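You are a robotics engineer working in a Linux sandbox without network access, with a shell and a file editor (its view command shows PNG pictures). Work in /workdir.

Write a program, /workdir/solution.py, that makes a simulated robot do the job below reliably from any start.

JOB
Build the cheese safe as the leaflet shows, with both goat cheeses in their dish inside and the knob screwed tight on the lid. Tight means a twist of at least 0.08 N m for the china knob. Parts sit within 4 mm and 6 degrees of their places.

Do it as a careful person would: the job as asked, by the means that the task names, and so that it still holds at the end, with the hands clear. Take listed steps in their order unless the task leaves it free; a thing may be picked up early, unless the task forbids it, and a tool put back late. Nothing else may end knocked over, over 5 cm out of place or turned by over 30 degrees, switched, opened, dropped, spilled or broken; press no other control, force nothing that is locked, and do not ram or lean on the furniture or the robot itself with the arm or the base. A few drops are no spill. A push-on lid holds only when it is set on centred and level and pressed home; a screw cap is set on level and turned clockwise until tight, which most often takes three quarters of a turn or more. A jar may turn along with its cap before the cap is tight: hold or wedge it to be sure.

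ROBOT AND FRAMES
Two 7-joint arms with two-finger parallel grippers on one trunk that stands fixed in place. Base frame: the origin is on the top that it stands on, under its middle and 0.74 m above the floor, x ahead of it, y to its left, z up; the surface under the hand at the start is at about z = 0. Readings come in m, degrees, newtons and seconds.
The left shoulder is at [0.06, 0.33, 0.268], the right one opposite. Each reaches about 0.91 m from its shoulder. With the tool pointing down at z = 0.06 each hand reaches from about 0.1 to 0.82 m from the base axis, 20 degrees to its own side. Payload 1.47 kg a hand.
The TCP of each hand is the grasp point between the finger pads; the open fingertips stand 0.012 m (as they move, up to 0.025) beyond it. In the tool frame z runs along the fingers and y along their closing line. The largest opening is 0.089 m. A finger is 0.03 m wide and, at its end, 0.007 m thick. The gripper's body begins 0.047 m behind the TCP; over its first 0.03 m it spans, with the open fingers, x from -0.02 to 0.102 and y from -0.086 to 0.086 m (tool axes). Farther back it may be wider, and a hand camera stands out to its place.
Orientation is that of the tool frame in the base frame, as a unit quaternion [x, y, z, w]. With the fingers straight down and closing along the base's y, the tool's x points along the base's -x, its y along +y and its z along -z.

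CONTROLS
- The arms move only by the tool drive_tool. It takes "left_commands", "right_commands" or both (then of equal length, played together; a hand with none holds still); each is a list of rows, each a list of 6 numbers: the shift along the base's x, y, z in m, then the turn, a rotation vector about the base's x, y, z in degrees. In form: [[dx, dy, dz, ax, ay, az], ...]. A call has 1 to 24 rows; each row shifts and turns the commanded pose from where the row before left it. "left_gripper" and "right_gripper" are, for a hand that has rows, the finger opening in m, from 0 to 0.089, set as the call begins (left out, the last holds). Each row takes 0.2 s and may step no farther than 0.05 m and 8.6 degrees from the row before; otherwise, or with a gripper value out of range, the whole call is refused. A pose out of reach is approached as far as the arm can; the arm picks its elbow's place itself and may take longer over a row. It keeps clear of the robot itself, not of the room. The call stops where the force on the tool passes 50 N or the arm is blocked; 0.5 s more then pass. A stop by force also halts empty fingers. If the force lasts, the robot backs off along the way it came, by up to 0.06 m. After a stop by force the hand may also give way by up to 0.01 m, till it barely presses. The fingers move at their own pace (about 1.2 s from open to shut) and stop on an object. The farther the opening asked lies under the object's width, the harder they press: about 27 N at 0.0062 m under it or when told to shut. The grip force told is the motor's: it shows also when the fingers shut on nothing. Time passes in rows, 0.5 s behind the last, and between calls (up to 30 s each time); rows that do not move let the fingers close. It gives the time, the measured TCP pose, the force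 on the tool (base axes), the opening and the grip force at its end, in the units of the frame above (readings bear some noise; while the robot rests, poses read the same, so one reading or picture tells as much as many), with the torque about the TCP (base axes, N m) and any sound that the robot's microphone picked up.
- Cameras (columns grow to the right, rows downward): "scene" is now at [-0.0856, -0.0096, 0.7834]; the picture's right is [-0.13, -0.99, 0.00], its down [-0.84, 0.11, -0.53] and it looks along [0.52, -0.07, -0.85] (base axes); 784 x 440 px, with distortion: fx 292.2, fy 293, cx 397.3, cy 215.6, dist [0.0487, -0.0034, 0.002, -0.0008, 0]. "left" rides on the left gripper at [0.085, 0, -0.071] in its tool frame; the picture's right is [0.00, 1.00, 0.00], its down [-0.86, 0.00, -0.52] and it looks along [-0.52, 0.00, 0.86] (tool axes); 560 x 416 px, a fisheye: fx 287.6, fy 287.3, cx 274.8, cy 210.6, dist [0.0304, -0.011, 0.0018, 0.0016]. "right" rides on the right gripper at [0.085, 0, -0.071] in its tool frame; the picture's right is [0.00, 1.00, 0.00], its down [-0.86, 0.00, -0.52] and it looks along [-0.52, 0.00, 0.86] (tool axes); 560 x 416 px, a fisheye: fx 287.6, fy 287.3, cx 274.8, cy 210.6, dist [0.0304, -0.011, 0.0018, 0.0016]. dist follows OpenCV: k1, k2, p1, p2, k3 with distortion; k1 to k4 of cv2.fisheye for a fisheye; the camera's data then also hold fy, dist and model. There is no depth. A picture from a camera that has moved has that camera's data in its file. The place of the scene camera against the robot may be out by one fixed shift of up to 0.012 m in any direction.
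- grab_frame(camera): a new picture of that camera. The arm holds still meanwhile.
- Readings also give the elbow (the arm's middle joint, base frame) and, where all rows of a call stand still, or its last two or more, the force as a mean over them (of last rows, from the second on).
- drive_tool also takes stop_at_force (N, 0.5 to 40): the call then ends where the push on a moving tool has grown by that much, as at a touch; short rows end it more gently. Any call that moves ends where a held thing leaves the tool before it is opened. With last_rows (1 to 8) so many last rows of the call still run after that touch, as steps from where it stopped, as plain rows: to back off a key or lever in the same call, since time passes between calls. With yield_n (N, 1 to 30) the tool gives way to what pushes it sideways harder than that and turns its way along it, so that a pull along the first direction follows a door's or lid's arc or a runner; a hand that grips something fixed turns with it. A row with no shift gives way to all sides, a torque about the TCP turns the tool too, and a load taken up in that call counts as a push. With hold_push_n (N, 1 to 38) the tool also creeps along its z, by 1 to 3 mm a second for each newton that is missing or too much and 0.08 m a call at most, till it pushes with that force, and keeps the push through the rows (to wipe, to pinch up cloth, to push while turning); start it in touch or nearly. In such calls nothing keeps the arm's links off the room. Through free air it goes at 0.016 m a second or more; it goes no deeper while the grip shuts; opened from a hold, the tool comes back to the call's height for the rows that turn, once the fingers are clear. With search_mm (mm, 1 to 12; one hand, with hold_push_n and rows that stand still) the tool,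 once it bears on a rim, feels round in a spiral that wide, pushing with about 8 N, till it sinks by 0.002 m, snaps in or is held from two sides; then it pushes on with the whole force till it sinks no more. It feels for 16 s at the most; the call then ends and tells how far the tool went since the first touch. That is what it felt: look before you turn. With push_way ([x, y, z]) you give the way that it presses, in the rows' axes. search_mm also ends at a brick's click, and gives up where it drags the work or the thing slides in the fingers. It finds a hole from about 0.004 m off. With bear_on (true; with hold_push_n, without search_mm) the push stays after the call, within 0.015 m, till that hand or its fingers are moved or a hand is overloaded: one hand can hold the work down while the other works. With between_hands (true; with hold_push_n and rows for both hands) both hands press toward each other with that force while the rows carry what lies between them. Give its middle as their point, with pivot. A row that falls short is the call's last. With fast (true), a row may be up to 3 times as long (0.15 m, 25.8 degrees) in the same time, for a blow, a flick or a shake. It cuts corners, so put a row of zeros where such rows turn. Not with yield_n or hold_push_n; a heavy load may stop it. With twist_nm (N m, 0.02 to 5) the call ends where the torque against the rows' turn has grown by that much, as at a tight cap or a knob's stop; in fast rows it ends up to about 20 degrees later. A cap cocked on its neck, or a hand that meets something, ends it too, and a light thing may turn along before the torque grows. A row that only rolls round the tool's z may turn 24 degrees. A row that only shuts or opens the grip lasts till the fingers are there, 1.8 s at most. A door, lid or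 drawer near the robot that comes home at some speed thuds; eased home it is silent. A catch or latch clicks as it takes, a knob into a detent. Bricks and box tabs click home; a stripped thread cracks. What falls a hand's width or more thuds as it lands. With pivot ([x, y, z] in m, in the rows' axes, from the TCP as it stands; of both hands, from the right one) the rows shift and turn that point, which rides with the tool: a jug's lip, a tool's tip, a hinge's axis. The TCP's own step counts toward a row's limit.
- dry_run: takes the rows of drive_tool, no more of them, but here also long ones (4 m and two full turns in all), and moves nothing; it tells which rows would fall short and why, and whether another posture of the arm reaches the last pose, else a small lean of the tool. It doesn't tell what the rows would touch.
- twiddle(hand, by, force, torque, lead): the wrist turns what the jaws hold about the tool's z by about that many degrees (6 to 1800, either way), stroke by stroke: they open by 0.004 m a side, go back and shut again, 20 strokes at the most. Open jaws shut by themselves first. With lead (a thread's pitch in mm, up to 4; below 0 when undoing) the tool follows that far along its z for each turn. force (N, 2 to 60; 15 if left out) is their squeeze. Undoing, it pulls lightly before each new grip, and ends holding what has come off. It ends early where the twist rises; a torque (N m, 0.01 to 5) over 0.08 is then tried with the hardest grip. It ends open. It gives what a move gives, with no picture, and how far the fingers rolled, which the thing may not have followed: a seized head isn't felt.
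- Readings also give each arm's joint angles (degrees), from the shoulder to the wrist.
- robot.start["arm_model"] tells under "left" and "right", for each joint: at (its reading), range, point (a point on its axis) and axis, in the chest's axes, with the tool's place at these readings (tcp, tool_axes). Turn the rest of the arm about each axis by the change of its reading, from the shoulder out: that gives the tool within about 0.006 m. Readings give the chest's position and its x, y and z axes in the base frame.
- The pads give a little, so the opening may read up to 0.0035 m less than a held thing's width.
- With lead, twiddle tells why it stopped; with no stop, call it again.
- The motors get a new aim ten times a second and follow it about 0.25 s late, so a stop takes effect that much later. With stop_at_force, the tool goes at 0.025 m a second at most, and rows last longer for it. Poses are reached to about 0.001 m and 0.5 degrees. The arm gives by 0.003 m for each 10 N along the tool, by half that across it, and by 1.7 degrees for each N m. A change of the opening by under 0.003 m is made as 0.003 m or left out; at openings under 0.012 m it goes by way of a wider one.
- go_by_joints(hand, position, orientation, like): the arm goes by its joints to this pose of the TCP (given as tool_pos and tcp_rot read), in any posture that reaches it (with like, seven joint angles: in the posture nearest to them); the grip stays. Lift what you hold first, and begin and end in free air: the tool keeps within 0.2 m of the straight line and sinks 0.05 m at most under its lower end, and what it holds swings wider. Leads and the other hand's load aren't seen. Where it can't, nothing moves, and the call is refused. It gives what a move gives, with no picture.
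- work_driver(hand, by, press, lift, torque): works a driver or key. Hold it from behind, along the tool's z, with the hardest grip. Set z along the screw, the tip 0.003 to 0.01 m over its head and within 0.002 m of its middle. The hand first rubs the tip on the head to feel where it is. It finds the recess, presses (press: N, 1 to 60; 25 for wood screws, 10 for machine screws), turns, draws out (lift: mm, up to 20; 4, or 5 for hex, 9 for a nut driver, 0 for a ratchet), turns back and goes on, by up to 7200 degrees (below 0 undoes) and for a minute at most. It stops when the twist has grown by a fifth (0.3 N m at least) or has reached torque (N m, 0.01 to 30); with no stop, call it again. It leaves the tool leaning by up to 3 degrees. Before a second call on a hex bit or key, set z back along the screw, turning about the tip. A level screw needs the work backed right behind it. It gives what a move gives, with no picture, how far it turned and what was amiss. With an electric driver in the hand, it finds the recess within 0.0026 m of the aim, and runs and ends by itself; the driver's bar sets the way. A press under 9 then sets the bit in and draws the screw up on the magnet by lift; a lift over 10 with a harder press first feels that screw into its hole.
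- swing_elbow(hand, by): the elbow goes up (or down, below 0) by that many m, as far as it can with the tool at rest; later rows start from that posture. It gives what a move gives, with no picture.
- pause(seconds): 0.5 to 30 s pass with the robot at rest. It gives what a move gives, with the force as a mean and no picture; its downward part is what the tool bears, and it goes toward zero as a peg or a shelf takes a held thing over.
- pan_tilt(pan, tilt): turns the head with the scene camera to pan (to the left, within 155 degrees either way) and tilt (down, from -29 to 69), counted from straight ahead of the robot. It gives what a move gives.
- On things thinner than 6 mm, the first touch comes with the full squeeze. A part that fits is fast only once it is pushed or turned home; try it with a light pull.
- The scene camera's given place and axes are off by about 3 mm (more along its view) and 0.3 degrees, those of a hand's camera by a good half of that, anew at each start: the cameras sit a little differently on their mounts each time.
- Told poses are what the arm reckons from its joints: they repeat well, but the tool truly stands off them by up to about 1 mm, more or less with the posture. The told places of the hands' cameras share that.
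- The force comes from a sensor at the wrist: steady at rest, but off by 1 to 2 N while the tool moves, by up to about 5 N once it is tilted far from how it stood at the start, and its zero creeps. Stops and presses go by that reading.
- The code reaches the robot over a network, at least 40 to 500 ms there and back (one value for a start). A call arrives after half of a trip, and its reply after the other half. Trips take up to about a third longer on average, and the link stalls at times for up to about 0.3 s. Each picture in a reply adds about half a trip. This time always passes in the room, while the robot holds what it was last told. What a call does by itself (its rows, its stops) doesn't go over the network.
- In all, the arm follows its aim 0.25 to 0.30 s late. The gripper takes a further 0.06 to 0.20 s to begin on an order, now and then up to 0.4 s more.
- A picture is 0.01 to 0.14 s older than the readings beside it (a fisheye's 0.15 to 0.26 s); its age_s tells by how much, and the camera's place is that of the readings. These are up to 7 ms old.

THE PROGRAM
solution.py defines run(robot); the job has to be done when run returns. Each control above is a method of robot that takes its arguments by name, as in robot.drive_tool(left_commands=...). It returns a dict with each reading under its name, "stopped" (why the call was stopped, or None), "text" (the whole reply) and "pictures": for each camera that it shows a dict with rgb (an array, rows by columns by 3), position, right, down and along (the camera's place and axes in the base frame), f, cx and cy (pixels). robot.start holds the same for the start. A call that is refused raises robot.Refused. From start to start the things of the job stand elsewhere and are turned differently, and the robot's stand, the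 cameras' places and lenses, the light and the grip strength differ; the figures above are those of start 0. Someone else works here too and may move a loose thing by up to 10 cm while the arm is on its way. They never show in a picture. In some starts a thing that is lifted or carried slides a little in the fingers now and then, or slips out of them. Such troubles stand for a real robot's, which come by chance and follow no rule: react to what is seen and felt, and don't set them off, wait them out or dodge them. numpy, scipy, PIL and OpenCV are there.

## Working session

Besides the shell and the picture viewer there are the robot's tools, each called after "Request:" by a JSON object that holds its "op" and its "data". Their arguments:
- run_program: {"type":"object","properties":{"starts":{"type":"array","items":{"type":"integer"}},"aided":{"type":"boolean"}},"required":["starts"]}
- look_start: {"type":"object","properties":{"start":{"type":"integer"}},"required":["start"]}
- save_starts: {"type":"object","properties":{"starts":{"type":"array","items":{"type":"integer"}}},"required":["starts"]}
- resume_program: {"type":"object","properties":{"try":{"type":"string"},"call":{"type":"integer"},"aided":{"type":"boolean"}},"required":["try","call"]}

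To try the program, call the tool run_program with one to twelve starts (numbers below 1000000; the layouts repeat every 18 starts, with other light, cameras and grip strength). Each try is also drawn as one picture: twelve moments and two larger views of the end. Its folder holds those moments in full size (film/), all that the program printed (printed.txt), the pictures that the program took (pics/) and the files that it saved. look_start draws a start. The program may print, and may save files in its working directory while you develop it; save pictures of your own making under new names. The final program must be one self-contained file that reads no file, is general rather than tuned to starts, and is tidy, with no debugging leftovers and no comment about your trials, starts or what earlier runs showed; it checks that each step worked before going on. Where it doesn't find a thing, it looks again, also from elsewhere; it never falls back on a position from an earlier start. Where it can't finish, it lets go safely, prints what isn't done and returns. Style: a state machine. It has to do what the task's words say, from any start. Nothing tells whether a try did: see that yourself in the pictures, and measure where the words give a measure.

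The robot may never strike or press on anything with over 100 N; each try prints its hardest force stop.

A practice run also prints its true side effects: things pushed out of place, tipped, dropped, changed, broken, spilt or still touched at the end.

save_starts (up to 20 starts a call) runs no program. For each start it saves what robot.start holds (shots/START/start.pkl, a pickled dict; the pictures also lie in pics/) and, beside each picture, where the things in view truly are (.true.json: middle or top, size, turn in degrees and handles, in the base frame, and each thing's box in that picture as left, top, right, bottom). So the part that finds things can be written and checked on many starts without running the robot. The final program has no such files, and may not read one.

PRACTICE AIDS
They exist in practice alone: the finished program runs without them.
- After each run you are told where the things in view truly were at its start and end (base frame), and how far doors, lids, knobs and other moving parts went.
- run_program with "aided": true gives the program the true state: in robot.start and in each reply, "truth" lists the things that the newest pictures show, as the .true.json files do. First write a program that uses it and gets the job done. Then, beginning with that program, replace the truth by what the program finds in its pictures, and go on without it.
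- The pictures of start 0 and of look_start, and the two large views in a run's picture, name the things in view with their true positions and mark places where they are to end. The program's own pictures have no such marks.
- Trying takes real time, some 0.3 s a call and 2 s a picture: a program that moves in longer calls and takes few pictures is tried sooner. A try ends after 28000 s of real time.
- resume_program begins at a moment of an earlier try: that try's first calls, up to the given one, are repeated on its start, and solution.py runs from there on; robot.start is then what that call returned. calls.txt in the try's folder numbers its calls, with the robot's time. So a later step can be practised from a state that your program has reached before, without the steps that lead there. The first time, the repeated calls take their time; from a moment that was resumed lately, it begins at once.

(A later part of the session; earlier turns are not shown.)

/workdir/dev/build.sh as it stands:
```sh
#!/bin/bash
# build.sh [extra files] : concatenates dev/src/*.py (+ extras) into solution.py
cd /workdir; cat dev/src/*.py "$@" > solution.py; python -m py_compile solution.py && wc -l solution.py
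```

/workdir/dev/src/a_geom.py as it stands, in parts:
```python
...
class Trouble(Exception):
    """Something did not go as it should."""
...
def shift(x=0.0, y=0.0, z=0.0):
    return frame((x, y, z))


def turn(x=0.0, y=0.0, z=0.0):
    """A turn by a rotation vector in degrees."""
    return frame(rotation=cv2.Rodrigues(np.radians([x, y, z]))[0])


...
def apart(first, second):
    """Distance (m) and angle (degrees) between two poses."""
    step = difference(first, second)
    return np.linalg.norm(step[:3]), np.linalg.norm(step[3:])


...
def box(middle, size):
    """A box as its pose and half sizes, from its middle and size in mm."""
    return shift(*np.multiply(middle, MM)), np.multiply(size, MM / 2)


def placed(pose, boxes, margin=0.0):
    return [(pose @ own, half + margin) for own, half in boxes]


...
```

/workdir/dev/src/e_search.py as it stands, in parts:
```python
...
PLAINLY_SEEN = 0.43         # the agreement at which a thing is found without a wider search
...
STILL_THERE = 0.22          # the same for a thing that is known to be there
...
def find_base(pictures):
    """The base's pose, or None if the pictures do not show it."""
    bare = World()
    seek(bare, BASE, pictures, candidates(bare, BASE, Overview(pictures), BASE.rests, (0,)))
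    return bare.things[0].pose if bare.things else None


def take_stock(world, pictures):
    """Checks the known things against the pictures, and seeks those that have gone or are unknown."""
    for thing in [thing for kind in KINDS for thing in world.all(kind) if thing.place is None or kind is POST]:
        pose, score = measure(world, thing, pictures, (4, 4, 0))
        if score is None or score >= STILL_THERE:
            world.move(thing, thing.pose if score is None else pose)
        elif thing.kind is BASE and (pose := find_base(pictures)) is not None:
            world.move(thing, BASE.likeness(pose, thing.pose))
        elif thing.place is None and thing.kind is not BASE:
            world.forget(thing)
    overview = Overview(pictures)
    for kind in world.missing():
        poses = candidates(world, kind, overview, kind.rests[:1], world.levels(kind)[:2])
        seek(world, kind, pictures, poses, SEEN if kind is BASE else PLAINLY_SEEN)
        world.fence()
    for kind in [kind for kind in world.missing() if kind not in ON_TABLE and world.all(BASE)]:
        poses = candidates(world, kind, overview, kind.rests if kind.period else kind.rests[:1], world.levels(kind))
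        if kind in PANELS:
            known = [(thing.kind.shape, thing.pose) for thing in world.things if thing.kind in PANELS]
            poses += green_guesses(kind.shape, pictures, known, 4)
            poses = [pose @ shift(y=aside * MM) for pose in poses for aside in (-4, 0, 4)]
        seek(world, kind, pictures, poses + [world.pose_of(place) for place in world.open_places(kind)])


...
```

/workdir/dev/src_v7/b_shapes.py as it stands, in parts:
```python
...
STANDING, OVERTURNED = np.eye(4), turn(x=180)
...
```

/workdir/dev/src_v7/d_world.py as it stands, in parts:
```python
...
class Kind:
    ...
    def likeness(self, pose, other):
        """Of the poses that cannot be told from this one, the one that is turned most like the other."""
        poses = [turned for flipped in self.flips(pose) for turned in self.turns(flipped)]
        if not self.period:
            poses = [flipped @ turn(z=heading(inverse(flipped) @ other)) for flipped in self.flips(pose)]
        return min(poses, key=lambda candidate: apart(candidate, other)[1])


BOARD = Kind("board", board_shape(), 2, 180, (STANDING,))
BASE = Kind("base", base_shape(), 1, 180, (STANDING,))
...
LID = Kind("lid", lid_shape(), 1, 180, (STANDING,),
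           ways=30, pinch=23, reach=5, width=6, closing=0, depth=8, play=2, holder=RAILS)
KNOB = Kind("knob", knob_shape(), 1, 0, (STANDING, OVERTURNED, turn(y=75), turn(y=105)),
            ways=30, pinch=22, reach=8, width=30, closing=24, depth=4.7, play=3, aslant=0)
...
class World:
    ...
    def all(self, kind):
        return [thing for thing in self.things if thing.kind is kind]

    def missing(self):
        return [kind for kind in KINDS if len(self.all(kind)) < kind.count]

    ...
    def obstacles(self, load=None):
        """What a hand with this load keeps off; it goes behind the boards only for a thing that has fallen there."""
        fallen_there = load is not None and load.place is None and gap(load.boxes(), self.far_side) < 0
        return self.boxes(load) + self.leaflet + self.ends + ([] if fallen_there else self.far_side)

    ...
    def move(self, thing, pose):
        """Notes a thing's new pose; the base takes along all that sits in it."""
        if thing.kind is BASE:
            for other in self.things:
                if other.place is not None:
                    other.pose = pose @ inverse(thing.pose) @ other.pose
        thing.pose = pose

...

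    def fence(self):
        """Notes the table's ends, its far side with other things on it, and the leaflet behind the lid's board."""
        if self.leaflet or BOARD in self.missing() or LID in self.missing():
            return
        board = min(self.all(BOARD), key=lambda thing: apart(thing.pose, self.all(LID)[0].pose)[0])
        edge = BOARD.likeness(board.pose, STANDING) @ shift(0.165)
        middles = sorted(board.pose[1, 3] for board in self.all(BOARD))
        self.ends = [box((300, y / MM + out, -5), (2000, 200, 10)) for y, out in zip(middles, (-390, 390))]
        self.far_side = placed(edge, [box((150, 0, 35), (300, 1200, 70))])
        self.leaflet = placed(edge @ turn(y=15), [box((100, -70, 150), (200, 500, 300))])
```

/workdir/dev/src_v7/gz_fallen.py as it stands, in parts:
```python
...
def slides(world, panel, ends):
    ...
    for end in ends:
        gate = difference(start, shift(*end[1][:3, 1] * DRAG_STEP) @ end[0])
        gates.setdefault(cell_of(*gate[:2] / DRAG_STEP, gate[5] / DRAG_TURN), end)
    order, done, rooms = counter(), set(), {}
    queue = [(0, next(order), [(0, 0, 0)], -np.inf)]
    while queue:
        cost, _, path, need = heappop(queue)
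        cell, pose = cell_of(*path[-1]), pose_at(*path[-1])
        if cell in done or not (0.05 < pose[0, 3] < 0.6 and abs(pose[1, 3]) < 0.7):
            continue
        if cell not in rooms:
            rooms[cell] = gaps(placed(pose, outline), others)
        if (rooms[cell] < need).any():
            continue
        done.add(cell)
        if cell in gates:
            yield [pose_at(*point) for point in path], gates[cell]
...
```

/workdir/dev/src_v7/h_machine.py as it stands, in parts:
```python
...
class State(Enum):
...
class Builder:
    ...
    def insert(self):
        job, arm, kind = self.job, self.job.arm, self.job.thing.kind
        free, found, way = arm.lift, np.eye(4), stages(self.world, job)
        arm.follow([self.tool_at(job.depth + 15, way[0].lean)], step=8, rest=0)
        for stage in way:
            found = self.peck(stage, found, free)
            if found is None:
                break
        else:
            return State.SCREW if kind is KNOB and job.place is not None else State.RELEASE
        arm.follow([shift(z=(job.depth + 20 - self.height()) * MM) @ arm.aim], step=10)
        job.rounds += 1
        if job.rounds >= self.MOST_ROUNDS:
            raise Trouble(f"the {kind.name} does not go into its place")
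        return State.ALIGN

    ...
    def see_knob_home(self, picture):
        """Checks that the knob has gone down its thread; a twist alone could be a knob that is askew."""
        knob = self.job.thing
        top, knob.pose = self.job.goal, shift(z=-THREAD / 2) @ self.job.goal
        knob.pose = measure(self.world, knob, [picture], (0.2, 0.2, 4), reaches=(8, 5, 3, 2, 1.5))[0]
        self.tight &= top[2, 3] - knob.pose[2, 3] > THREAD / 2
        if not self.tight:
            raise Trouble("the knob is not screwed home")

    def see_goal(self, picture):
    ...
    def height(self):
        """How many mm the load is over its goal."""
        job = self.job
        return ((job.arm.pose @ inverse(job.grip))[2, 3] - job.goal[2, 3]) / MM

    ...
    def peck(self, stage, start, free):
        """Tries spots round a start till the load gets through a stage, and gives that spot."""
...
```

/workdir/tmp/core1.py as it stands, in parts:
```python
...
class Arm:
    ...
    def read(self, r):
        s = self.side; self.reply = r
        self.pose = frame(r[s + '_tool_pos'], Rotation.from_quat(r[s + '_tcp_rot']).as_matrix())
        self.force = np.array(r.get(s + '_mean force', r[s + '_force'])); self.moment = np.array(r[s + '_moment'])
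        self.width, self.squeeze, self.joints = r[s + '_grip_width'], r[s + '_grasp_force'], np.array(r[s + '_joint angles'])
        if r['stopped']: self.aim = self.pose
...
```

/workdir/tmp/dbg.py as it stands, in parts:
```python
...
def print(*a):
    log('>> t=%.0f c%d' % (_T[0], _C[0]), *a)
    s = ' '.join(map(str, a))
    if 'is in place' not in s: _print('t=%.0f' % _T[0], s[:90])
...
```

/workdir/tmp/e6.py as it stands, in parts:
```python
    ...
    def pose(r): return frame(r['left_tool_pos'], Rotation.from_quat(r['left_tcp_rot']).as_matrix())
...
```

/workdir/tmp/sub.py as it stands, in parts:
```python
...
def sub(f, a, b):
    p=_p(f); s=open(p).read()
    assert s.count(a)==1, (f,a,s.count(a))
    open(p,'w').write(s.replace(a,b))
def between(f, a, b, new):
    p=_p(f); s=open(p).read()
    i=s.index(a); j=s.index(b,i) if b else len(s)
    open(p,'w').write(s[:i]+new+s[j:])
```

View /workdir/tmp/v.png

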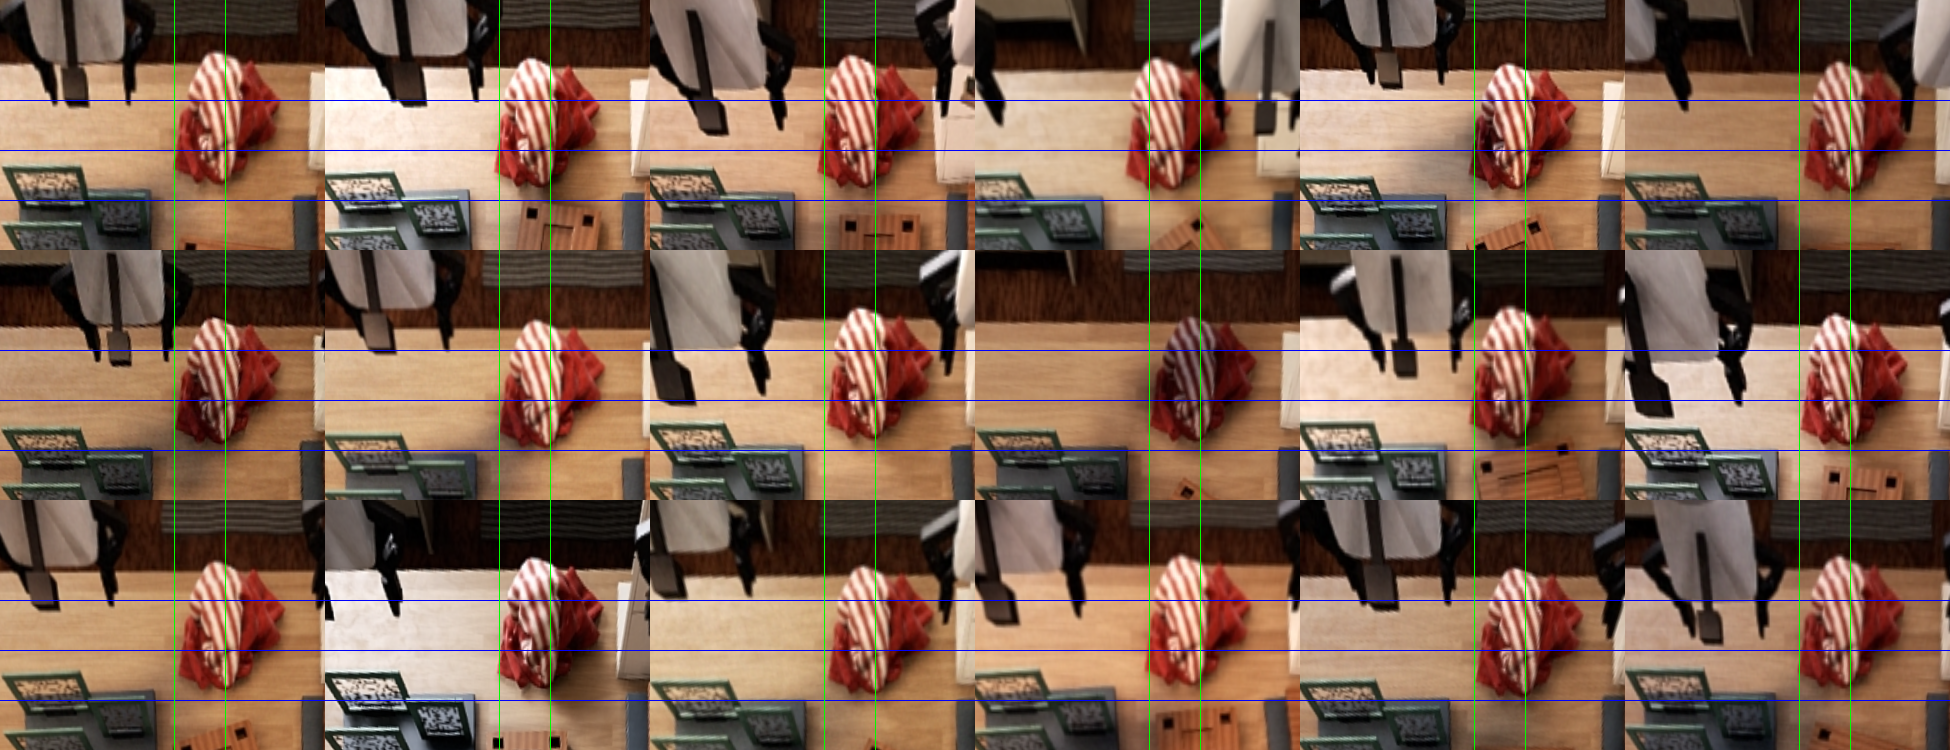

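```bash
cd /workdir; cat tmp/sub.py; cat dev/offdrop.py; grep -n "far_side" -r dev/*.py tmp/*.py dev/src/*.py | cut -c1-110; sed -n '/^class Overview/,$p' dev/src/c_vision.py
```

```text
import glob
def _p(f): return glob.glob('/workdir/dev/src/'+f+'*')[0]
def sub(f, a, b):
    p=_p(f); s=open(p).read()
    assert s.count(a)==1, (f,a,s.count(a))
    open(p,'w').write(s.replace(a,b))
def between(f, a, b, new):
    p=_p(f); s=open(p).read()
    i=s.index(a); j=s.index(b,i) if b else len(s)
    open(p,'w').write(s[:i]+new+s[j:])
# offline planner coverage on modelled drops: offdrop.py part kinds [index...]
exec(open('tmp/real.py').read().split("if __name__=='__main__':")[0])
D=pickle.load(open('tmp/drops%s.pkl'%sys.argv[1],'rb')); only=[int(a) for a in sys.argv[3:]]
def scene(i):
    n,things,k,P,fix=D[i]; w0=world_of(n); w=World(); w.things=[Thing(K[a],p,pl) for a,p,pl in things]; w.leaflet,w.far_side,w.ends=w0.leaflet,w0.far_side,w0.ends
    for t in w0.things:
        if t.kind.holder and not any(o.kind is t.kind and np.linalg.norm(o.middle()-t.middle())<.002 for o in w.things): w.note_holder(t)
    t=Thing(K[k],P); w.things.append(t); w.assign(t)
    return n,w,t
def describe(t):
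    s=np.degrees(np.arccos(min(1,abs(t.pose[2,1])))) if t.kind in PANELS else tilt(t.pose)
    return '%s s%d z%d-%d %s'%(t.kind.name[:5],s,t.heights().min()*1000,t.heights().max()*1000,(t.middle()[:2]*1000).round().astype(int))
if __name__=='__main__':
  ok=tot=0
  for i in range(len(D)):
    if not any(s in D[i][2] for s in sys.argv[2].split(',')) or (only and i not in only) or i%int(os.environ.get("STRIDE",1)): continue
    n,w,t=scene(i)
    if t.place is not None or (abs(t.pose[2,2])>.9995 and t.heights().min()<.012 and not only): continue
    t0=time.time(); d=describe(t); tot+=1; out=play(w,lambda:t.place is not None,12); out=[o for o in out if '*' in o or 'drag' in o or 'erect' in o or o=='FAIL' or o is out[-1]]
    ok+=t.place is not None
    print(i,'L%d'%n,d,' '.join(out),'%.0fs'%(time.time()-t0),flush=True)
  print('ok',ok,'of',tot)
dev/offdrop.py:5:    n,things,k,P,fix=D[i]; w0=world_of(n); w=World(); w.things=[Thing(K[a],p,pl) for a,p,pl i
tmp/dbg.py:66:    import pickle; pickle.dump(({a.side: a.mount for a in self.arms}, [(t.kind.name, t.pose, t.p
tmp/ed4.py:7:''','''        self.things, self.leaflet, self.far_side = [], [], []
tmp/ed4.py:11:        fallen_there = load is not None and load.place is None and gap(load.boxes(), self.far_si
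tmp/ed4.py:12:        return self.boxes(load) + self.leaflet + ([] if fallen_there else self.far_side)
tmp/ed4.py:22:        self.far_side = placed(edge, [box((150, 0, 35), (300, 1200, 70))])
tmp/l4.py:8:    T=list(tows(w,t)); print(c,describe(t),'tows',len(T),'feasible',len(list(islice(jobs(w,arms,T)
tmp/l5.py:6:    names=[(o.kind.name,o.boxes()) for o in w.things if o is not j.thing]+[('leaflet',w.leaflet),(
tmp/l8.py:4:    fs=[] if gap(j.thing.boxes(),w.far_side)<0 else [('far',w.far_side)]
tmp/l8.py:17:    print(c,t.kind.name,t.middle()*1000,tilt(t.pose),'far gap',gap(t.boxes(),w.far_side), 'leafle
tmp/real.py:8:    W=pickle.load(open(d+'/world%d.pkl'%n,'rb')); w=World(); w.things=[Thing(K[a],p,pl,h) for (a
tmp/sc.py:12:        w.leaflet,w.far_side=W[2:4]
tmp/v1.py:14:    draw(im,w.leaflet+w.far_side,(200,200,255),True); draw(im,w.boxes(t)+TRUNK,(90,90,90)); draw(
dev/src/d_world.py:103:        self.things, self.leaflet, self.far_side, self.ends = [], [], [], []
dev/src/d_world.py:172:        fallen_there = load is not None and load.place is None and gap(load.boxes(), se
dev/src/d_world.py:173:        return self.boxes(load) + self.leaflet + self.ends + ([] if fallen_there else s
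dev/src/d_world.py:219:        self.far_side = placed(edge, [box((150, 0, 35), (300, 1200, 70))])
class Overview:
    """The edges of several pictures, laid over each other on level planes."""

    CELL, DIRECTIONS = 2 * MM, 12
    XS, YS = np.arange(-0.04, 0.70, CELL), np.arange(-0.66, 0.62, CELL)

    def __init__(self, pictures):
        self.pictures, self.planes = pictures, {}

    def plane(self, height):
        """One map of edge strength for each direction across an edge."""
        level = round(height / 0.004)
        if level not in self.planes:
            grid = np.stack(np.broadcast_arrays(self.XS[:, None], self.YS, level * 0.004), -1)
            angles = np.linspace(0, np.pi, self.DIRECTIONS, endpoint=False)
            total, views = np.zeros((self.DIRECTIONS, *grid.shape[:2]), np.float32), 0.1
            for picture in self.pictures:
                pixels = picture.project(grid)
                flat = sample(picture.logarithm, pixels)
                dx, dy = cv2.Sobel(flat, -1, 0, 1, scale=0.25), cv2.Sobel(flat, -1, 1, 0, scale=0.25)
                xx, xy, yy = (np.einsum("ijk,ijk->ij", a, b) for a, b in ((dx, dx), (dx, dy), (dy, dy)))
                weight = np.float32(picture.shows(pixels) * unit(picture.eye - grid)[..., 2] ** 4)
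                weight *= weight > 0.15
                strength = (xx + yy) / (xx + yy + 0.12 ** 2)
                for k, angle in enumerate(np.float32(2 * angles)):
                    match = ((xx - yy) * np.cos(angle) + 2 * xy * np.sin(angle)) / (xx + yy + 1e-9)
                    total[k] += weight * cv2.dilate(strength * np.maximum(match, 0) ** 3, np.ones((3, 3)))
                views = views + weight
            self.planes[level] = np.float16(total / views)
        return np.float32(self.planes[level])

    def guesses(self, shape, rest, period, count):
        """The likeliest poses of a thing that rests like this, turned about the vertical."""
        above = self.pictures[0].from_pose(shift(z=0.5) @ DOWN)
        points, tangents = shape.outline(rest, above)
        points, tangents = apply(rest, points), tangents @ rest[:3, :3].T
        top = np.flatnonzero(points[:, 2] > points[:, 2].max() - 4 * MM)
        top = top[np.linspace(0, len(top) - 1, min(len(top), 48)).astype(int)]
        points, tangents = points[top], tangents[top]
        size = np.hypot(points[:, 0], points[:, 1]).max() / self.CELL
        border, maps = int(size) + 2, self.plane(points[:, 2].mean())
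        rows, columns = maps.shape[1:]
        maps = np.pad(maps, ((0, 0), (border, border), (border, border)))
        best, best_yaw = np.zeros((rows, columns), np.float32), np.zeros((rows, columns))
        for yaw in np.linspace(0, period, int(np.radians(period) * size / 2) + 1, endpoint=False):
            cells = np.round(apply(turn(z=yaw), points)[:, :2] / self.CELL).astype(int) + border
            angles = np.arctan2(tangents[:, 1], tangents[:, 0]) + np.radians(yaw + 90)
            score = np.zeros((rows, columns), np.float32)
            for (i, j), k in zip(cells, np.round(angles / np.pi * self.DIRECTIONS).astype(int)):
                score += maps[k % self.DIRECTIONS, i:i + rows, j:j + columns]
            np.copyto(best_yaw, yaw, where=score > best)
            np.maximum(best, score, out=best)
        poses = []
        for _ in range(count):
            i, j = np.unravel_index(best.argmax(), best.shape)
            poses.append(shift(self.XS[i], self.YS[j]) @ turn(z=best_yaw[i, j]) @ rest)
            cv2.circle(best, (int(j), int(i)), 8, 0, -1)
        return poses


def frame_points(panel):
    """Points along the middle of a panel's four bars."""
    bars = loop(rectangle(np.ptp(panel.hull[:, 0]) / MM - 13, 82, 0, 47.5), 0)
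    return np.vstack([np.linspace(start, end, 10, endpoint=False) for start, end in bars])[:, (0, 2, 1)] * MM


def green_guesses(panel, pictures, known, count):
    """The likeliest poses of a panel in any attitude, going by the green that the known ones do not explain."""
    cell, origin, size = 5 * MM, np.array([-0.04, -0.62, -0.01]), (150, 250, 44)
    grid = np.float32(origin) + cell * np.indices(size, np.float32).reshape(3, size[0], -1).transpose(1, 2, 0)
    votes = np.zeros(grid.shape[:2], np.float32)
    for picture in pictures:
        red, green, blue = picture.logarithm.transpose(2, 0, 1)
        evidence = np.clip(np.minimum(green - (red + blue) / 2, green - red + 0.1) / 0.08 - 0.8, -0.5, 1)
        for shape, pose in known:
            outline = picture.project(apply(pose, frame_points(shape))).astype(np.int32)
            cv2.polylines(evidence, [outline], True, 0, int(2 + 4.4 / np.linalg.norm(pose[:3, 3] - picture.eye)))
        evidence = cv2.blur(evidence * picture.clear, (3, 3))
        votes += np.vstack([sample(evidence, picture.project(part)) for part in np.split(grid, 10)])
    votes = gaussian_filter(np.maximum(votes, 0).reshape(size), 0.7)

    def merits(rotations, positions):
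        spots = (points @ rotations.as_matrix().transpose(0, 2, 1) + positions[:, None] - origin) / cell
        return np.sqrt(map_coordinates(votes, spots.transpose(2, 0, 1), order=1)).mean(1)

    chance, points = np.random.default_rng(0), frame_points(panel)
    middle, points = points.mean(0), points - points.mean(0)
    rotations = Rotation.from_quat(chance.normal(size=(30000, 4)))
    positions = (chance.choice(grid.reshape(-1, 3)[np.argsort(votes, None)[-500:]], len(rotations))
                 - rotations.apply(chance.choice(points, len(rotations))))
    best = np.argsort(-merits(rotations, positions))[:600]
    quaternions, positions, scores = rotations[best].as_quat(), positions[best], np.zeros(len(best))
    for spread in np.geomspace(10 * MM, 0.5 * MM, 200):
        twist = Rotation.from_rotvec(chance.normal(0, spread / 0.05, positions.shape))
        turned, shifted = twist * Rotation.from_quat(quaternions), chance.normal(positions, spread)
        better = (trial := merits(turned, shifted)) > scores
        for known, new in ((quaternions, turned.as_quat()), (positions, shifted), (scores, trial)):
            known[better] = new[better]
    poses = []
    for k in np.argsort(-scores):
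        if len(poses) < count and all(np.linalg.norm(positions[k] - apply(pose, middle)) > 4 * MM for pose in poses):
            poses.append(frame(positions[k], Rotation.from_quat(quaternions[k]).as_matrix()) @ shift(*-middle))
    return poses
```

```bash
cd /workdir; cp -r dev/src dev/src_v8; python3 - <<'E'
import sys; sys.path.insert(0,'tmp')
from sub import *
between('d_','    def fence(self):','\n\n\n' if False else None,'''    def fence(self):
        """Notes the table's edges, and what stands behind the boards: a cloth between them, and the leaflet."""
        if self.leaflet or BOARD in self.missing() or LID in self.missing():
            return
        boards = sorted(self.all(BOARD), key=lambda thing: apart(thing.pose, self.all(LID)[0].pose)[0])
        middle = shift(*np.mean([board.pose[:2, 3] for board in boards], axis=0))
        self.ends = placed(middle, [box((0, y, -5), (2000, 200, 10)) for y in (-670, 670)]
                           + [box((480, 0, -5), (200, 2000, 10))])
        self.far_side = placed(middle, [box((295, -30, 35), (260, 290, 70))])
        behind = BOARD.likeness(boards[0].pose, STANDING) @ shift(0.165) @ turn(y=15)
        self.leaflet = placed(behind, [box((100, -70, 150), (200, 500, 300))])


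''')
sub('d_','it goes behind the boards only for a thing that has fallen there.','it goes near the cloth only for a thing that has fallen there.')
sub('gz_','not (0.05 < pose[0, 3] < 0.6 and','not (0.05 < pose[0, 3] < 0.66 and')
sub('e_','''        if score is None or score >= STILL_THERE:
            world.move(thing, thing.pose if score is None else pose)
        elif thing.kind is BASE and (pose := find_base(pictures)) is not None:
            world.move(thing, BASE.likeness(pose, thing.pose))
''','''        if thing.kind is BASE and (score or 0) < PLAINLY_SEEN and (found := find_base(pictures)) is not None:
            world.move(thing, BASE.likeness(found, thing.pose))
        elif score is None or score >= STILL_THERE:
            world.move(thing, thing.pose if score is None else pose)
''')
sub('h_','''        for stage in way:
            found = self.peck(stage, found, free)
            if found is None:
                break
        else:
            return State.SCREW if kind is KNOB and job.place is not None else State.RELEASE
''','''        for stage in way:
            if (found := self.peck(stage, found, free)) is None:
                break
        else:
            if kind is not KNOB or job.place is None:
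                return State.RELEASE
            if self.height() > -4.5:    # any lower, it has gone down beside the stud
                return State.SCREW
''')
sub('h_','''        if not self.tight:
            raise Trouble("the knob is not screwed home")''','''        if not self.tight:
            knob.place = None
            raise Trouble("the knob is not screwed home")''')
E
sed -i 's/w.leaflet,w.far_side=W\[2:4\]; w.ends=.*; return w/lb=min(w.all(BOARD),key=lambda b:b.pose[1,3]); v=World(); v.things=w.all(BOARD)+[Thing(LID,lb.pose)]; v.fence(); w.leaflet,w.far_side,w.ends=v.leaflet,v.far_side,v.ends; return w/' tmp/real.py
dev/build.sh; grep -h "feel" runs/04[13]_*/log.txt | head -0; python3 - <<'E'
import glob,re
# knob heights at the end of its feel, over all logged runs
for f in sorted(glob.glob('/workdir/runs/0[24]*/log.txt')):
    L=open(f).read().split('\n'); out=[]
    for i,l in enumerate(L):
        if 'twiddle' in l and i and 'feel' in L[i-1]: out.append(re.search(r'\[(.*?)\]',L[i-1]).group(1).split()[2])
    if out: print(f.split('/')[-2][-7:],out,end='; ')
E
timeout 500 python3 tmp/real.py 043_start109 043_start111
```

```text
2039 solution.py
start54 ['0.1']; start61 ['2.4']; start63 ['-0.4']; start64 ['-2.']; start65 ['-1.9']; start66 ['-2.6']; start67 ['-0.8']; start68 ['-2.5']; tart100 ['-1.4']; tart102 ['-1.7']; start87 ['-1.4']; start89 ['-1.1']; start92 ['-1.2']; start94 ['-1.']; start97 ['-2.6']; start99 ['-0.7']; tart103 ['-0.2']; tart106 ['-1.4']; tart108 ['-6.4', '-2.3']; tart113 ['-3.1']; 043_start109 drag7p0 erect98 shL45/45*t0[470 470] shL0/0 18s
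043_start111 drag10p0 erect95 shL0/0 9s
```

```bash
cd /workdir; sed -i 's/self.height() > -4.5:    # any lower/self.height() > -5:      # any lower/' dev/src/h_machine.py; dev/build.sh; (python3 dev/offplan.py 0 > tmp/o0.txt 2>&1 & python3 dev/offplan.py 1 > tmp/o1.txt 2>&1; wait); cat tmp/o0.txt tmp/o1.txt | cut -c1-260; grep -n "did not get\|unreachable\| ! " runs/043_start106/log.txt | cut -c1-260 | head -40
```

```text
2039 solution.py
0 Dr Cr Cr Pr Pl Pr Pr Ll Ll Sr Sr Lr Kr(14,14,y183)* Kl 8s
2 Dr Cr Cr Pl Pl Pl Pl Ll Ll Sl Sl Lr Kr(14,14,y171)* Kl 9s
4 Dr(14,14,y132) Cr Cr(29,29,y181) Pl Pl Pl(14,14,y131) Pl(14,14,y197) Ll Ll Sl Sl Lr Kr(14,14,y192)* Kr 12s
6 Dr Cr Cr(14,14,y165) Pl Pl Pl Pl(14,14,y193) Ll Ll Sr Sl Lr Kr(14,14,y182)* Kr 9s
8 Dr Cr(25,0,y167) Cr(29,29,y184) Pl Pl Pl Pl Ll Ll Sl Sl Lr Kr(14,14,y180)* Kl 11s
10 Dr Cr Cr Pl Pr Pl Pl(14,14,y281) Ll Ll Sr Sl Lr Kl(59,29,y190)* Kl(59,29,y252)* Kl(14,14,y191)* Kr 49s
12 Dr Cr(47,29,y116) Cr(28,29,y162) Pl Pl Pr(14,14,y197) Pl(14,14,y181) Ll Ll Sl Sl Lr Kr(29,29,y151)* Kr(29,29,y166)* Kr(14,14,y185)* Kr 18s
14 Dr Cr Cr(14,14,y165) Pl Pl(14,14,y159) Pl(14,14,y200) Pl(14,14,y180) Ll Ll Sl Sl Lr Kr 9s
16 Dr Cr Cr Pr Pl Pl Pl(14,14,y193) Ll Ll Sl Sr Lr Kr(14,14,y167)* Kr 7s
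1 Dr Cr Cr(25,29,y149) Pl Pl Pl(14,14,y200) Pl(14,14,y180) Ll Ll Sl Sl Lr Kr(14,14,y161)* Kr(14,14,y179)* Kr 12s
3 Dr Cr Cr(14,14,y186) Pl Pl Pl Pl Ll Ll Sl Sl Lr Kr 10s
5 Dr Cr Cr(25,0,y192) Pl Pl Pl Pl Ll Ll Sl Sl Lr Kr(29,29,y171)* Kr(14,14,y185)* Kl 12s
7 Dr Cr Cr(14,14,y183) Pl Pl Pl(14,14,y176) Pl(14,14,y16) Ll Ll Sl Sl Lr Kr(29,29,y166)* Kr 9s
9 Dl Cr Cr(14,14,y169) Pr Pl Pl(14,14,y131) Pl(14,14,y198) Ll Ll Sl Sl Lr Kr(14,14,y175)* Kr 10s
11 Dr Cr Cr(14,14,y193) Pl Pl Pl Pl Ll Ll Sl Sl Lr Kr(14,14,y188)* Kl 9s
13 Dr Cr Cr(15,29,y183) Pl Pl Pl Pl Ll Ll Sl Sl Lr Kr 8s
15 Dr Cr Cr Pl Pl Pl(14,14,y199) Pl(14,14,y180) Ll Ll Sl Sl Lr Kr(29,29,y168)* Kr 8s
17 Lr* Dr Cr Cr(14,14,y192) Pr Pl Pl Pl Ll Ll Sl Sr Lr Kr(14,14,y167)* Kl 11s
35:   ! 349.7  ["right hand out of reach, approached as far as the arm can: row 2 (row 2: the arm would meet the robot's body; short by 0.004 m and 0.0 degrees)"] [ 199.8 -466.2   71.9]
36:>> t=350 c184 APPROACH: the right hand did not get where it was sent
41:   ! 480.5  ["right hand out of reach, approached as far as the arm can: row 2 (row 2: the arm would meet the robot's body; short by 0.004 m and 0.0 degrees)"] [ 199.1 -466.5   72.8]
42:>> t=480 c260 APPROACH: the right hand did not get where it was sent
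271:   ! 2023.0  ["right hand out of reach, approached as far as the arm can: row 3 (row 3: the arm would meet the robot's body; short by 0.004 m and 0.0 degrees)"] [ 123.  -215.1   59.6]
272:>> t=2023 c1133 APPROACH: the right hand did not get where it was sent
297:   ! 2422.7 the twist at the wrist rose to the torque asked for [] [315.3 -66.2 171.5]
```

```bash
cd /workdir; dev/build.sh tmp/dbg.py; rm -rf dev/src_v8; cp -r dev/src dev/src_v8
```

```text
2147 solution.py
```

Request:
{"op": "run_program", "data": {"starts": [116,118,120,121,122,127,130,131]}}

```text
start 116: the program ran to its end; ended at 1439 s after 795 calls; force stops 0; side effects: none; picture: runs/044_start116/film.png
truly, at the start (base frame, m): cheese safe base middle [0.309, 0.02, 0.013], turned 80.0 degrees; grooved post middle [0.275, 0.39, 0.068], turned -90.0 degrees; grooved post middle [0.275, 0.33, 0.068], turned 0.0 degrees; grooved post middle [0.275, 0.27, 0.068], turned -90.0 degrees; grooved post middle [0.275, 0.21, 0.068], turned 0.0 degrees; long gauze panel middle [0.505, 0.355, 0.057], turned -90.0 degrees; long gauze panel middle [0.405, 0.355, 0.057], turned -90.0 degrees; short gauze panel middle [0.455, 0.225, 0.057], turned -90.0 degrees; short gauze panel middle [0.35, 0.225, 0.057], turned -90.0 degrees; blue stoneware dish middle [0.294, -0.193, 0.018], turned -113.0 degrees; goat cheese middle [0.346, -0.403, 0.023], turned -121.0 degrees; goat cheese middle [0.179, -0.333, 0.017], turned 63.0 degrees; cheese safe lid middle [0.472, -0.254, 0.036], turned -87.0 degrees; china knob middle [0.164, -0.195, 0.016], turned -157.0 degrees; panel board middle [0.39, 0.3, 0.015], turned -90.0 degrees; lid board middle [0.394, -0.258, 0.011], turned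 -87.0 degrees
truly, at the end (base frame, m): cheese safe base middle [0.309, 0.02, 0.013], turned 80.0 degrees; grooved post middle [0.268, 0.104, 0.064], turned -100.0 degrees; grooved post middle [0.241, -0.044, 0.064], turned -10.0 degrees; long gauze panel middle [0.255, 0.03, 0.073], turned 79.0 degrees; short gauze panel middle [0.295, -0.054, 0.073], turned -11.0 degrees; blue stoneware dish middle [0.309, 0.019, 0.029], turned -100.0 degrees; cheese safe lid middle [0.308, 0.019, 0.128], turned -102.0 degrees; china knob middle [0.308, 0.02, 0.146], turned 120.0 degrees
t=1161 The knob is set down.
t=1439 The cheese safe is built.

start 118: the program ran to its end; ended at 1775 s after 954 calls; force stops 0; side effects: none; picture: runs/044_start118/film.png
truly, at the start (base frame, m): cheese safe base middle [0.449, -0.095, 0.013], turned 103.0 degrees; grooved post middle [0.275, 0.29, 0.068], turned -90.0 degrees; grooved post middle [0.275, 0.23, 0.068], turned 0.0 degrees; grooved post middle [0.275, 0.17, 0.068], turned -90.0 degrees; grooved post middle [0.275, 0.11, 0.068], turned 0.0 degrees; long gauze panel middle [0.505, 0.255, 0.057], turned -90.0 degrees; long gauze panel middle [0.405, 0.255, 0.057], turned -90.0 degrees; short gauze panel middle [0.455, 0.125, 0.057], turned -90.0 degrees; short gauze panel middle [0.35, 0.125, 0.057], turned -90.0 degrees; blue stoneware dish middle [0.323, -0.299, 0.018], turned -89.0 degrees; goat cheese middle [0.328, -0.413, 0.027], turned -89.0 degrees; goat cheese middle [0.27, -0.396, 0.027], turned -90.0 degrees; cheese safe lid middle [0.46, -0.36, 0.036], turned -89.0 degrees; china knob middle [0.247, -0.182, 0.016], turned -22.0 degrees; panel board middle [0.39, 0.2, 0.015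], turned -90.0 degrees; small red t-shirt middle [0.661, -0.071, 0.032], its own corners (two of the hem, then the upper outer ends) [[0.576, -0.086, 0.002], [0.653, -0.067, 0.001], [0.709, -0.169, 0.001], [0.604, 0.003, 0.001]], the middle of its top edge [0.751, -0.099, 0.002], 21% lying open
truly, at the end (base frame, m): cheese safe base middle [0.449, -0.095, 0.013], turned 103.0 degrees; grooved post middle [0.521, -0.156, 0.064], turned 103.0 degrees; grooved post middle [0.486, -0.01, 0.064], turned -167.0 degrees; grooved post middle [0.378, -0.035, 0.064], turned -77.0 degrees; grooved post middle [0.411, -0.181, 0.064], turned 13.0 degrees; long gauze panel middle [0.503, -0.083, 0.073], turned -76.0 degrees; long gauze panel middle [0.394, -0.108, 0.073], turned -77.0 degrees; short gauze panel middle [0.465, -0.169, 0.073], turned -167.0 degrees; blue stoneware dish middle [0.449, -0.095, 0.029], turned -77.0 degrees; goat cheese middle [0.457, -0.123, 0.047], turned -46.0 degrees; cheese safe lid middle [0.448, -0.096, 0.128], turned -79.0 degrees; china knob middle [0.448, -0.096, 0.146], turned 31.0 degrees
t=1239 The knob is set down.
t=1276 CARRY: stopped in row 20 (right hand): the held thing left the tool; the commanded pose is
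t=1474 The knob is set down.
t=1528 The knob is set down.
t=1774 The cheese safe is built.

start 120: the program ran to its end; ended at 2058 s after 1012 calls; force stops 0; side effects: none; picture: runs/044_start120/film.png
truly, at the start (base frame, m): cheese safe base middle [0.318, -0.019, 0.013], turned -162.0 degrees; grooved post middle [0.227, 0.331, 0.068], turned -88.0 degrees; grooved post middle [0.23, 0.271, 0.068], turned 2.0 degrees; grooved post middle [0.232, 0.211, 0.068], turned -88.0 degrees; grooved post middle [0.235, 0.151, 0.068], turned 2.0 degrees; long gauze panel middle [0.459, 0.306, 0.057], turned -88.0 degrees; long gauze panel middle [0.359, 0.302, 0.057], turned -88.0 degrees; short gauze panel middle [0.414, 0.174, 0.057], turned -88.0 degrees; short gauze panel middle [0.309, 0.17, 0.057], turned -88.0 degrees; blue stoneware dish middle [0.255, -0.297, 0.018], turned -10.0 degrees; goat cheese middle [0.301, -0.468, 0.022], turned 6.0 degrees; goat cheese middle [0.175, -0.413, 0.024], turned 111.0 degrees; cheese safe lid middle [0.417, -0.3, 0.036], turned -89.0 degrees; china knob middle [0.072, -0.22, 0.016], turned 53.0 degrees; lid board middle [0.339, -0.301, 0.011], turned -89.0 degrees; panel board middle [0.346, 0.246, 0.015], turned -88.0 degrees
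truly, at the end (base frame, m): cheese safe base middle [0.318, -0.019, 0.013], turned -162.0 degrees; grooved post middle [0.263, -0.095, 0.064], turned 17.0 degrees; grooved post middle [0.23, 0.011, 0.064], turned -72.0 degrees; short gauze panel middle [0.246, -0.042, 0.073], turned -73.0 degrees; blue stoneware dish middle [0.319, -0.02, 0.029], turned 18.0 degrees; cheese safe lid middle [0.318, -0.019, 0.128], turned 16.0 degrees; china knob middle [0.318, -0.019, 0.146], turned 68.0 degrees
t=247 GRASP: stopped in row 5 (right hand): the held thing left the tool; the commanded pose is 
t=816 APPROACH: the right hand did not get where it was sent
t=1669 The knob is set down.
t=1684 APPROACH: the knob is not where it was
t=2058 The cheese safe is built.

start 121: the program ran to its end; ended at 1205 s after 715 calls; force stops 0; side effects: none; picture: runs/044_start121/film.png
truly, at the start (base frame, m): cheese safe base middle [0.36, 0.017, 0.013], turned -179.0 degrees; grooved post middle [0.275, 0.34, 0.068], turned -90.0 degrees; grooved post middle [0.275, 0.28, 0.068], turned 0.0 degrees; grooved post middle [0.275, 0.22, 0.068], turned -90.0 degrees; grooved post middle [0.275, 0.16, 0.068], turned 0.0 degrees; long gauze panel middle [0.505, 0.305, 0.057], turned -90.0 degrees; long gauze panel middle [0.405, 0.305, 0.057], turned -90.0 degrees; short gauze panel middle [0.455, 0.175, 0.057], turned -90.0 degrees; short gauze panel middle [0.35, 0.175, 0.057], turned -90.0 degrees; blue stoneware dish middle [0.292, -0.263, 0.018], turned 102.0 degrees; goat cheese middle [0.348, -0.399, 0.027], turned -169.0 degrees; goat cheese middle [0.218, -0.423, 0.022], turned -7.0 degrees; cheese safe lid middle [0.468, -0.31, 0.036],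 turned -90.0 degrees; china knob middle [0.194, -0.166, 0.016], turned 95.0 degrees; lid board middle [0.39, -0.31, 0.011], turned -90.0 degrees; panel board middle [0.39, 0.25, 0.015], turned -90.0 degrees
truly, at the end (base frame, m): cheese safe base middle [0.36, 0.017, 0.013], turned -179.0 degrees; grooved post middle [0.434, 0.073, 0.064], turned -179.0 degrees; grooved post middle [0.436, -0.037, 0.064], turned 91.0 degrees; grooved post middle [0.283, 0.071, 0.064], turned -89.0 degrees; grooved post middle [0.285, -0.039, 0.064], turned 1.0 degrees; long gauze panel middle [0.36, -0.038, 0.073], turned 1.0 degrees; long gauze panel middle [0.359, 0.072, 0.073], turned 1.0 degrees; short gauze panel middle [0.435, 0.018, 0.073], turned -90.0 degrees; short gauze panel middle [0.284, 0.017, 0.073], turned -89.0 degrees; blue stoneware dish middle [0.36, 0.016, 0.029], turned 1.0 degrees; goat cheese middle [0.335, 0.016, 0.047], turned -108.0 degrees; goat cheese middle [0.39, 0.016, 0.047], turned 25.0 degrees; cheese safe lid middle [0.359, 0.017, 0.128], turned 0.0 degrees; china knob middle [0.359, 0.017, 0.146], turned 95.0 degrees
t=1205 The cheese safe is built.

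start 122: the program ran to its end; ended at 1620 s after 825 calls; force stops 0; side effects: none; picture: runs/044_start122/film.png
truly, at the start (base frame, m): cheese safe base middle [0.286, 0.014, 0.013], turned -25.0 degrees; grooved post middle [0.225, 0.39, 0.068], turned -90.0 degrees; grooved post middle [0.225, 0.33, 0.068], turned 0.0 degrees; grooved post middle [0.225, 0.27, 0.068], turned -90.0 degrees; grooved post middle [0.225, 0.21, 0.068], turned 0.0 degrees; long gauze panel middle [0.455, 0.355, 0.057], turned -90.0 degrees; long gauze panel middle [0.355, 0.355, 0.057], turned -90.0 degrees; short gauze panel middle [0.405, 0.225, 0.057], turned -90.0 degrees; short gauze panel middle [0.3, 0.225, 0.057], turned -90.0 degrees; blue stoneware dish middle [0.281, -0.199, 0.018], turned -90.0 degrees; goat cheese middle [0.301, -0.37, 0.027], turned 28.0 degrees; goat cheese middle [0.191, -0.341, 0.027], turned -79.0 degrees; cheese safe lid middle [0.417, -0.26, 0.036], turned -90.0 degrees; china knob middle [0.1, -0.113, 0.016], turned 49.0 degrees; panel board middle [0.34, 0.3, 0.015], turned -90.0 degrees; small red t-shirt middle [0.611, 0.029, 0.032], its own corners (two of the hem, then the upper outer ends) [[0.526, 0.014, 0.002], [0.603, 0.033, 0.001], [0.659, -0.069, 0.001], [0.554, 0.103, 0.001]], the middle of its top edge [0.701, 0.001, 0.002], 21% lying open
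truly, at the end (base frame, m): cheese safe base middle [0.286, 0.014, 0.013], turned -25.0 degrees; grooved post middle [0.331, -0.068, 0.064], turned 66.0 degrees; grooved post middle [0.24, 0.096, 0.064], turned -115.0 degrees; grooved post middle [0.195, -0.005, 0.064], turned -25.0 degrees; long gauze panel middle [0.263, -0.036, 0.073], turned 155.0 degrees; short gauze panel middle [0.218, 0.046, 0.073], turned -114.0 degrees; blue stoneware dish middle [0.285, 0.015, 0.029], turned 155.0 degrees; goat cheese middle [0.259, 0.027, 0.047], turned 91.0 degrees; cheese safe lid middle [0.286, 0.015, 0.128], turned -25.0 degrees; china knob middle [0.286, 0.015, 0.146], turned -60.0 degrees
t=13 SURVEY: the left hand did not get where it was sent
t=293 APPROACH: the cheese is not where it was
t=1620 The cheese safe is built.

start 127: the program ran to its end; ended at 1257 s after 791 calls; force stops 0; side effects: none; picture: runs/044_start127/film.png
truly, at the start (base frame, m): cheese safe base middle [0.359, -0.045, 0.013], turned -8.0 degrees; grooved post middle [0.225, 0.335, 0.068], turned -88.0 degrees; grooved post middle [0.227, 0.275, 0.068], turned 2.0 degrees; grooved post middle [0.229, 0.215, 0.068], turned -88.0 degrees; grooved post middle [0.231, 0.155, 0.068], turned 2.0 degrees; long gauze panel middle [0.456, 0.308, 0.057], turned -88.0 degrees; long gauze panel middle [0.356, 0.305, 0.057], turned -88.0 degrees; short gauze panel middle [0.41, 0.177, 0.057], turned -88.0 degrees; short gauze panel middle [0.305, 0.173, 0.057], turned -88.0 degrees; blue stoneware dish middle [0.239, -0.226, 0.018], turned -23.0 degrees; goat cheese middle [0.256, -0.382, 0.027], turned -73.0 degrees; goat cheese middle [0.164, -0.382, 0.021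], turned -14.0 degrees; cheese safe lid middle [0.418, -0.31, 0.036], turned -90.0 degrees; china knob middle [0.074, -0.163, 0.016], turned 126.0 degrees; lid board middle [0.34, -0.31, 0.011], turned -90.0 degrees; panel board middle [0.343, 0.249, 0.015], turned -88.0 degrees
truly, at the end (base frame, m): cheese safe base middle [0.359, -0.045, 0.013], turned -8.0 degrees; grooved post middle [0.441, -0.001, 0.064], turned 172.0 degrees; grooved post middle [0.426, -0.109, 0.064], turned 82.0 degrees; grooved post middle [0.277, -0.089, 0.064], turned -7.0 degrees; grooved post middle [0.291, 0.02, 0.064], turned -98.0 degrees; long gauze panel middle [0.351, -0.099, 0.073], turned -8.0 degrees; long gauze panel middle [0.367, 0.01, 0.073], turned -8.0 degrees; short gauze panel middle [0.433, -0.055, 0.073], turned -98.0 degrees; short gauze panel middle [0.284, -0.034, 0.073], turned -98.0 degrees; blue stoneware dish middle [0.359, -0.045, 0.029], turned -8.0 degrees; goat cheese middle [0.333, -0.04, 0.047], turned -20.0 degrees; goat cheese middle [0.387, -0.048, 0.047], turned -161.0 degrees; cheese safe lid middle [0.358, -0.045, 0.128], turned -8.0 degrees; china knob middle [0.358, -0.045, 0.146], turned 118.0 degrees
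t=985 The knob is set down.
t=1034 The knob is set down.
t=1257 The cheese safe is built.

start 130: the program ran to its end; ended at 1328 s after 809 calls; force stops 0; side effects: none; picture: runs/044_start130/film.png
truly, at the start (base frame, m): cheese safe base middle [0.278, -0.079, 0.013], turned -158.0 degrees; grooved post middle [0.175, 0.29, 0.068], turned -90.0 degrees; grooved post middle [0.175, 0.23, 0.068], turned 0.0 degrees; grooved post middle [0.175, 0.17, 0.068], turned -90.0 degrees; grooved post middle [0.175, 0.11, 0.068], turned 0.0 degrees; long gauze panel middle [0.405, 0.255, 0.057], turned -90.0 degrees; long gauze panel middle [0.305, 0.255, 0.057], turned -90.0 degrees; short gauze panel middle [0.355, 0.125, 0.057], turned -90.0 degrees; short gauze panel middle [0.25, 0.125, 0.057], turned -90.0 degrees; blue stoneware dish middle [0.194, -0.263, 0.018], turned 158.0 degrees; goat cheese middle [0.236, -0.386, 0.027], turned 46.0 degrees; goat cheese middle [0.098, -0.437, 0.017], turned 81.0 degrees; cheese safe lid middle [0.368, -0.36, 0.036], turned -90.0 degrees; china knob middle [0.083, -0.21, 0.016], turned 2.0 degrees; lid board middle [0.29, -0.36, 0.011], turned -90.0 degrees; panel board middle [0.29, 0.2, 0.015], turned -90.0 degrees
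truly, at the end (base frame, m): cheese safe base middle [0.278, -0.079, 0.013], turned -158.0 degrees; grooved post middle [0.327, 0.001, 0.064], turned -159.0 degrees; grooved post middle [0.188, -0.055, 0.064], turned -68.0 degrees; grooved post middle [0.229, -0.157, 0.064], turned 22.0 degrees; long gauze panel middle [0.298, -0.13, 0.073], turned 21.0 degrees; long gauze panel middle [0.258, -0.027, 0.073], turned 22.0 degrees; short gauze panel middle [0.208, -0.106, 0.073], turned -68.0 degrees; goat cheese middle [0.253, -0.091, 0.047], turned 128.0 degrees; cheese safe lid middle [0.278, -0.078, 0.128], turned 20.0 degrees; china knob middle [0.278, -0.078, 0.146], turned -15.0 degrees
t=964 APPROACH: the knob is not where it was
t=1328 The cheese safe is built.

start 131: the program ran to its end; ended at 1395 s after 803 calls; force stops 0; side effects: none; picture: runs/044_start131/film.png
truly, at the start (base frame, m): cheese safe base middle [0.363, 0.03, 0.013], turned -89.0 degrees; grooved post middle [0.273, 0.397, 0.068], turned -90.0 degrees; grooved post middle [0.274, 0.337, 0.068], turned 0.0 degrees; grooved post middle [0.274, 0.277, 0.068], turned -90.0 degrees; grooved post middle [0.274, 0.217, 0.068], turned 0.0 degrees; long gauze panel middle [0.503, 0.363, 0.057], turned -90.0 degrees; long gauze panel middle [0.403, 0.362, 0.057], turned -90.0 degrees; short gauze panel middle [0.454, 0.232, 0.057], turned -90.0 degrees; short gauze panel middle [0.349, 0.232, 0.057], turned -90.0 degrees; blue stoneware dish middle [0.325, -0.154, 0.018], turned 101.0 degrees; goat cheese middle [0.38, -0.402, 0.023], turned 63.0 degrees; goat cheese middle [0.281, -0.327, 0.027], turned -12.0 degrees; cheese safe lid middle [0.468, -0.26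, 0.036], turned -90.0 degrees; china knob middle [0.15, -0.265, 0.016], turned 177.0 degrees; panel board middle [0.389, 0.307, 0.015], turned -90.0 degrees; lid board middle [0.39, -0.26, 0.011], turned -90.0 degrees
truly, at the end (base frame, m): cheese safe base middle [0.363, 0.03, 0.013], turned -89.0 degrees; grooved post middle [0.418, 0.106, 0.064], turned -179.0 degrees; grooved post middle [0.421, -0.044, 0.064], turned 91.0 degrees; grooved post middle [0.305, 0.104, 0.064], turned -89.0 degrees; grooved post middle [0.308, -0.046, 0.064], turned 1.0 degrees; long gauze panel middle [0.42, 0.03, 0.073], turned 91.0 degrees; long gauze panel middle [0.306, 0.03, 0.073], turned 91.0 degrees; short gauze panel middle [0.363, -0.045, 0.073], turned 0.0 degrees; short gauze panel middle [0.362, 0.105, 0.073], turned 0.0 degrees; blue stoneware dish middle [0.364, 0.031, 0.029], turned 91.0 degrees; goat cheese middle [0.365, 0.06, 0.047], turned 127.0 degrees; goat cheese middle [0.366, 0.004, 0.047], turned 48.0 degrees; cheese safe lid middle [0.363, 0.03, 0.129], turned -91.0 degrees; china knob middle [0.363, 0.03, 0.146], turned -152.0 degrees
t=1107 The knob is set down.
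t=1154 The knob is set down.
t=1395 The cheese safe is built.
```

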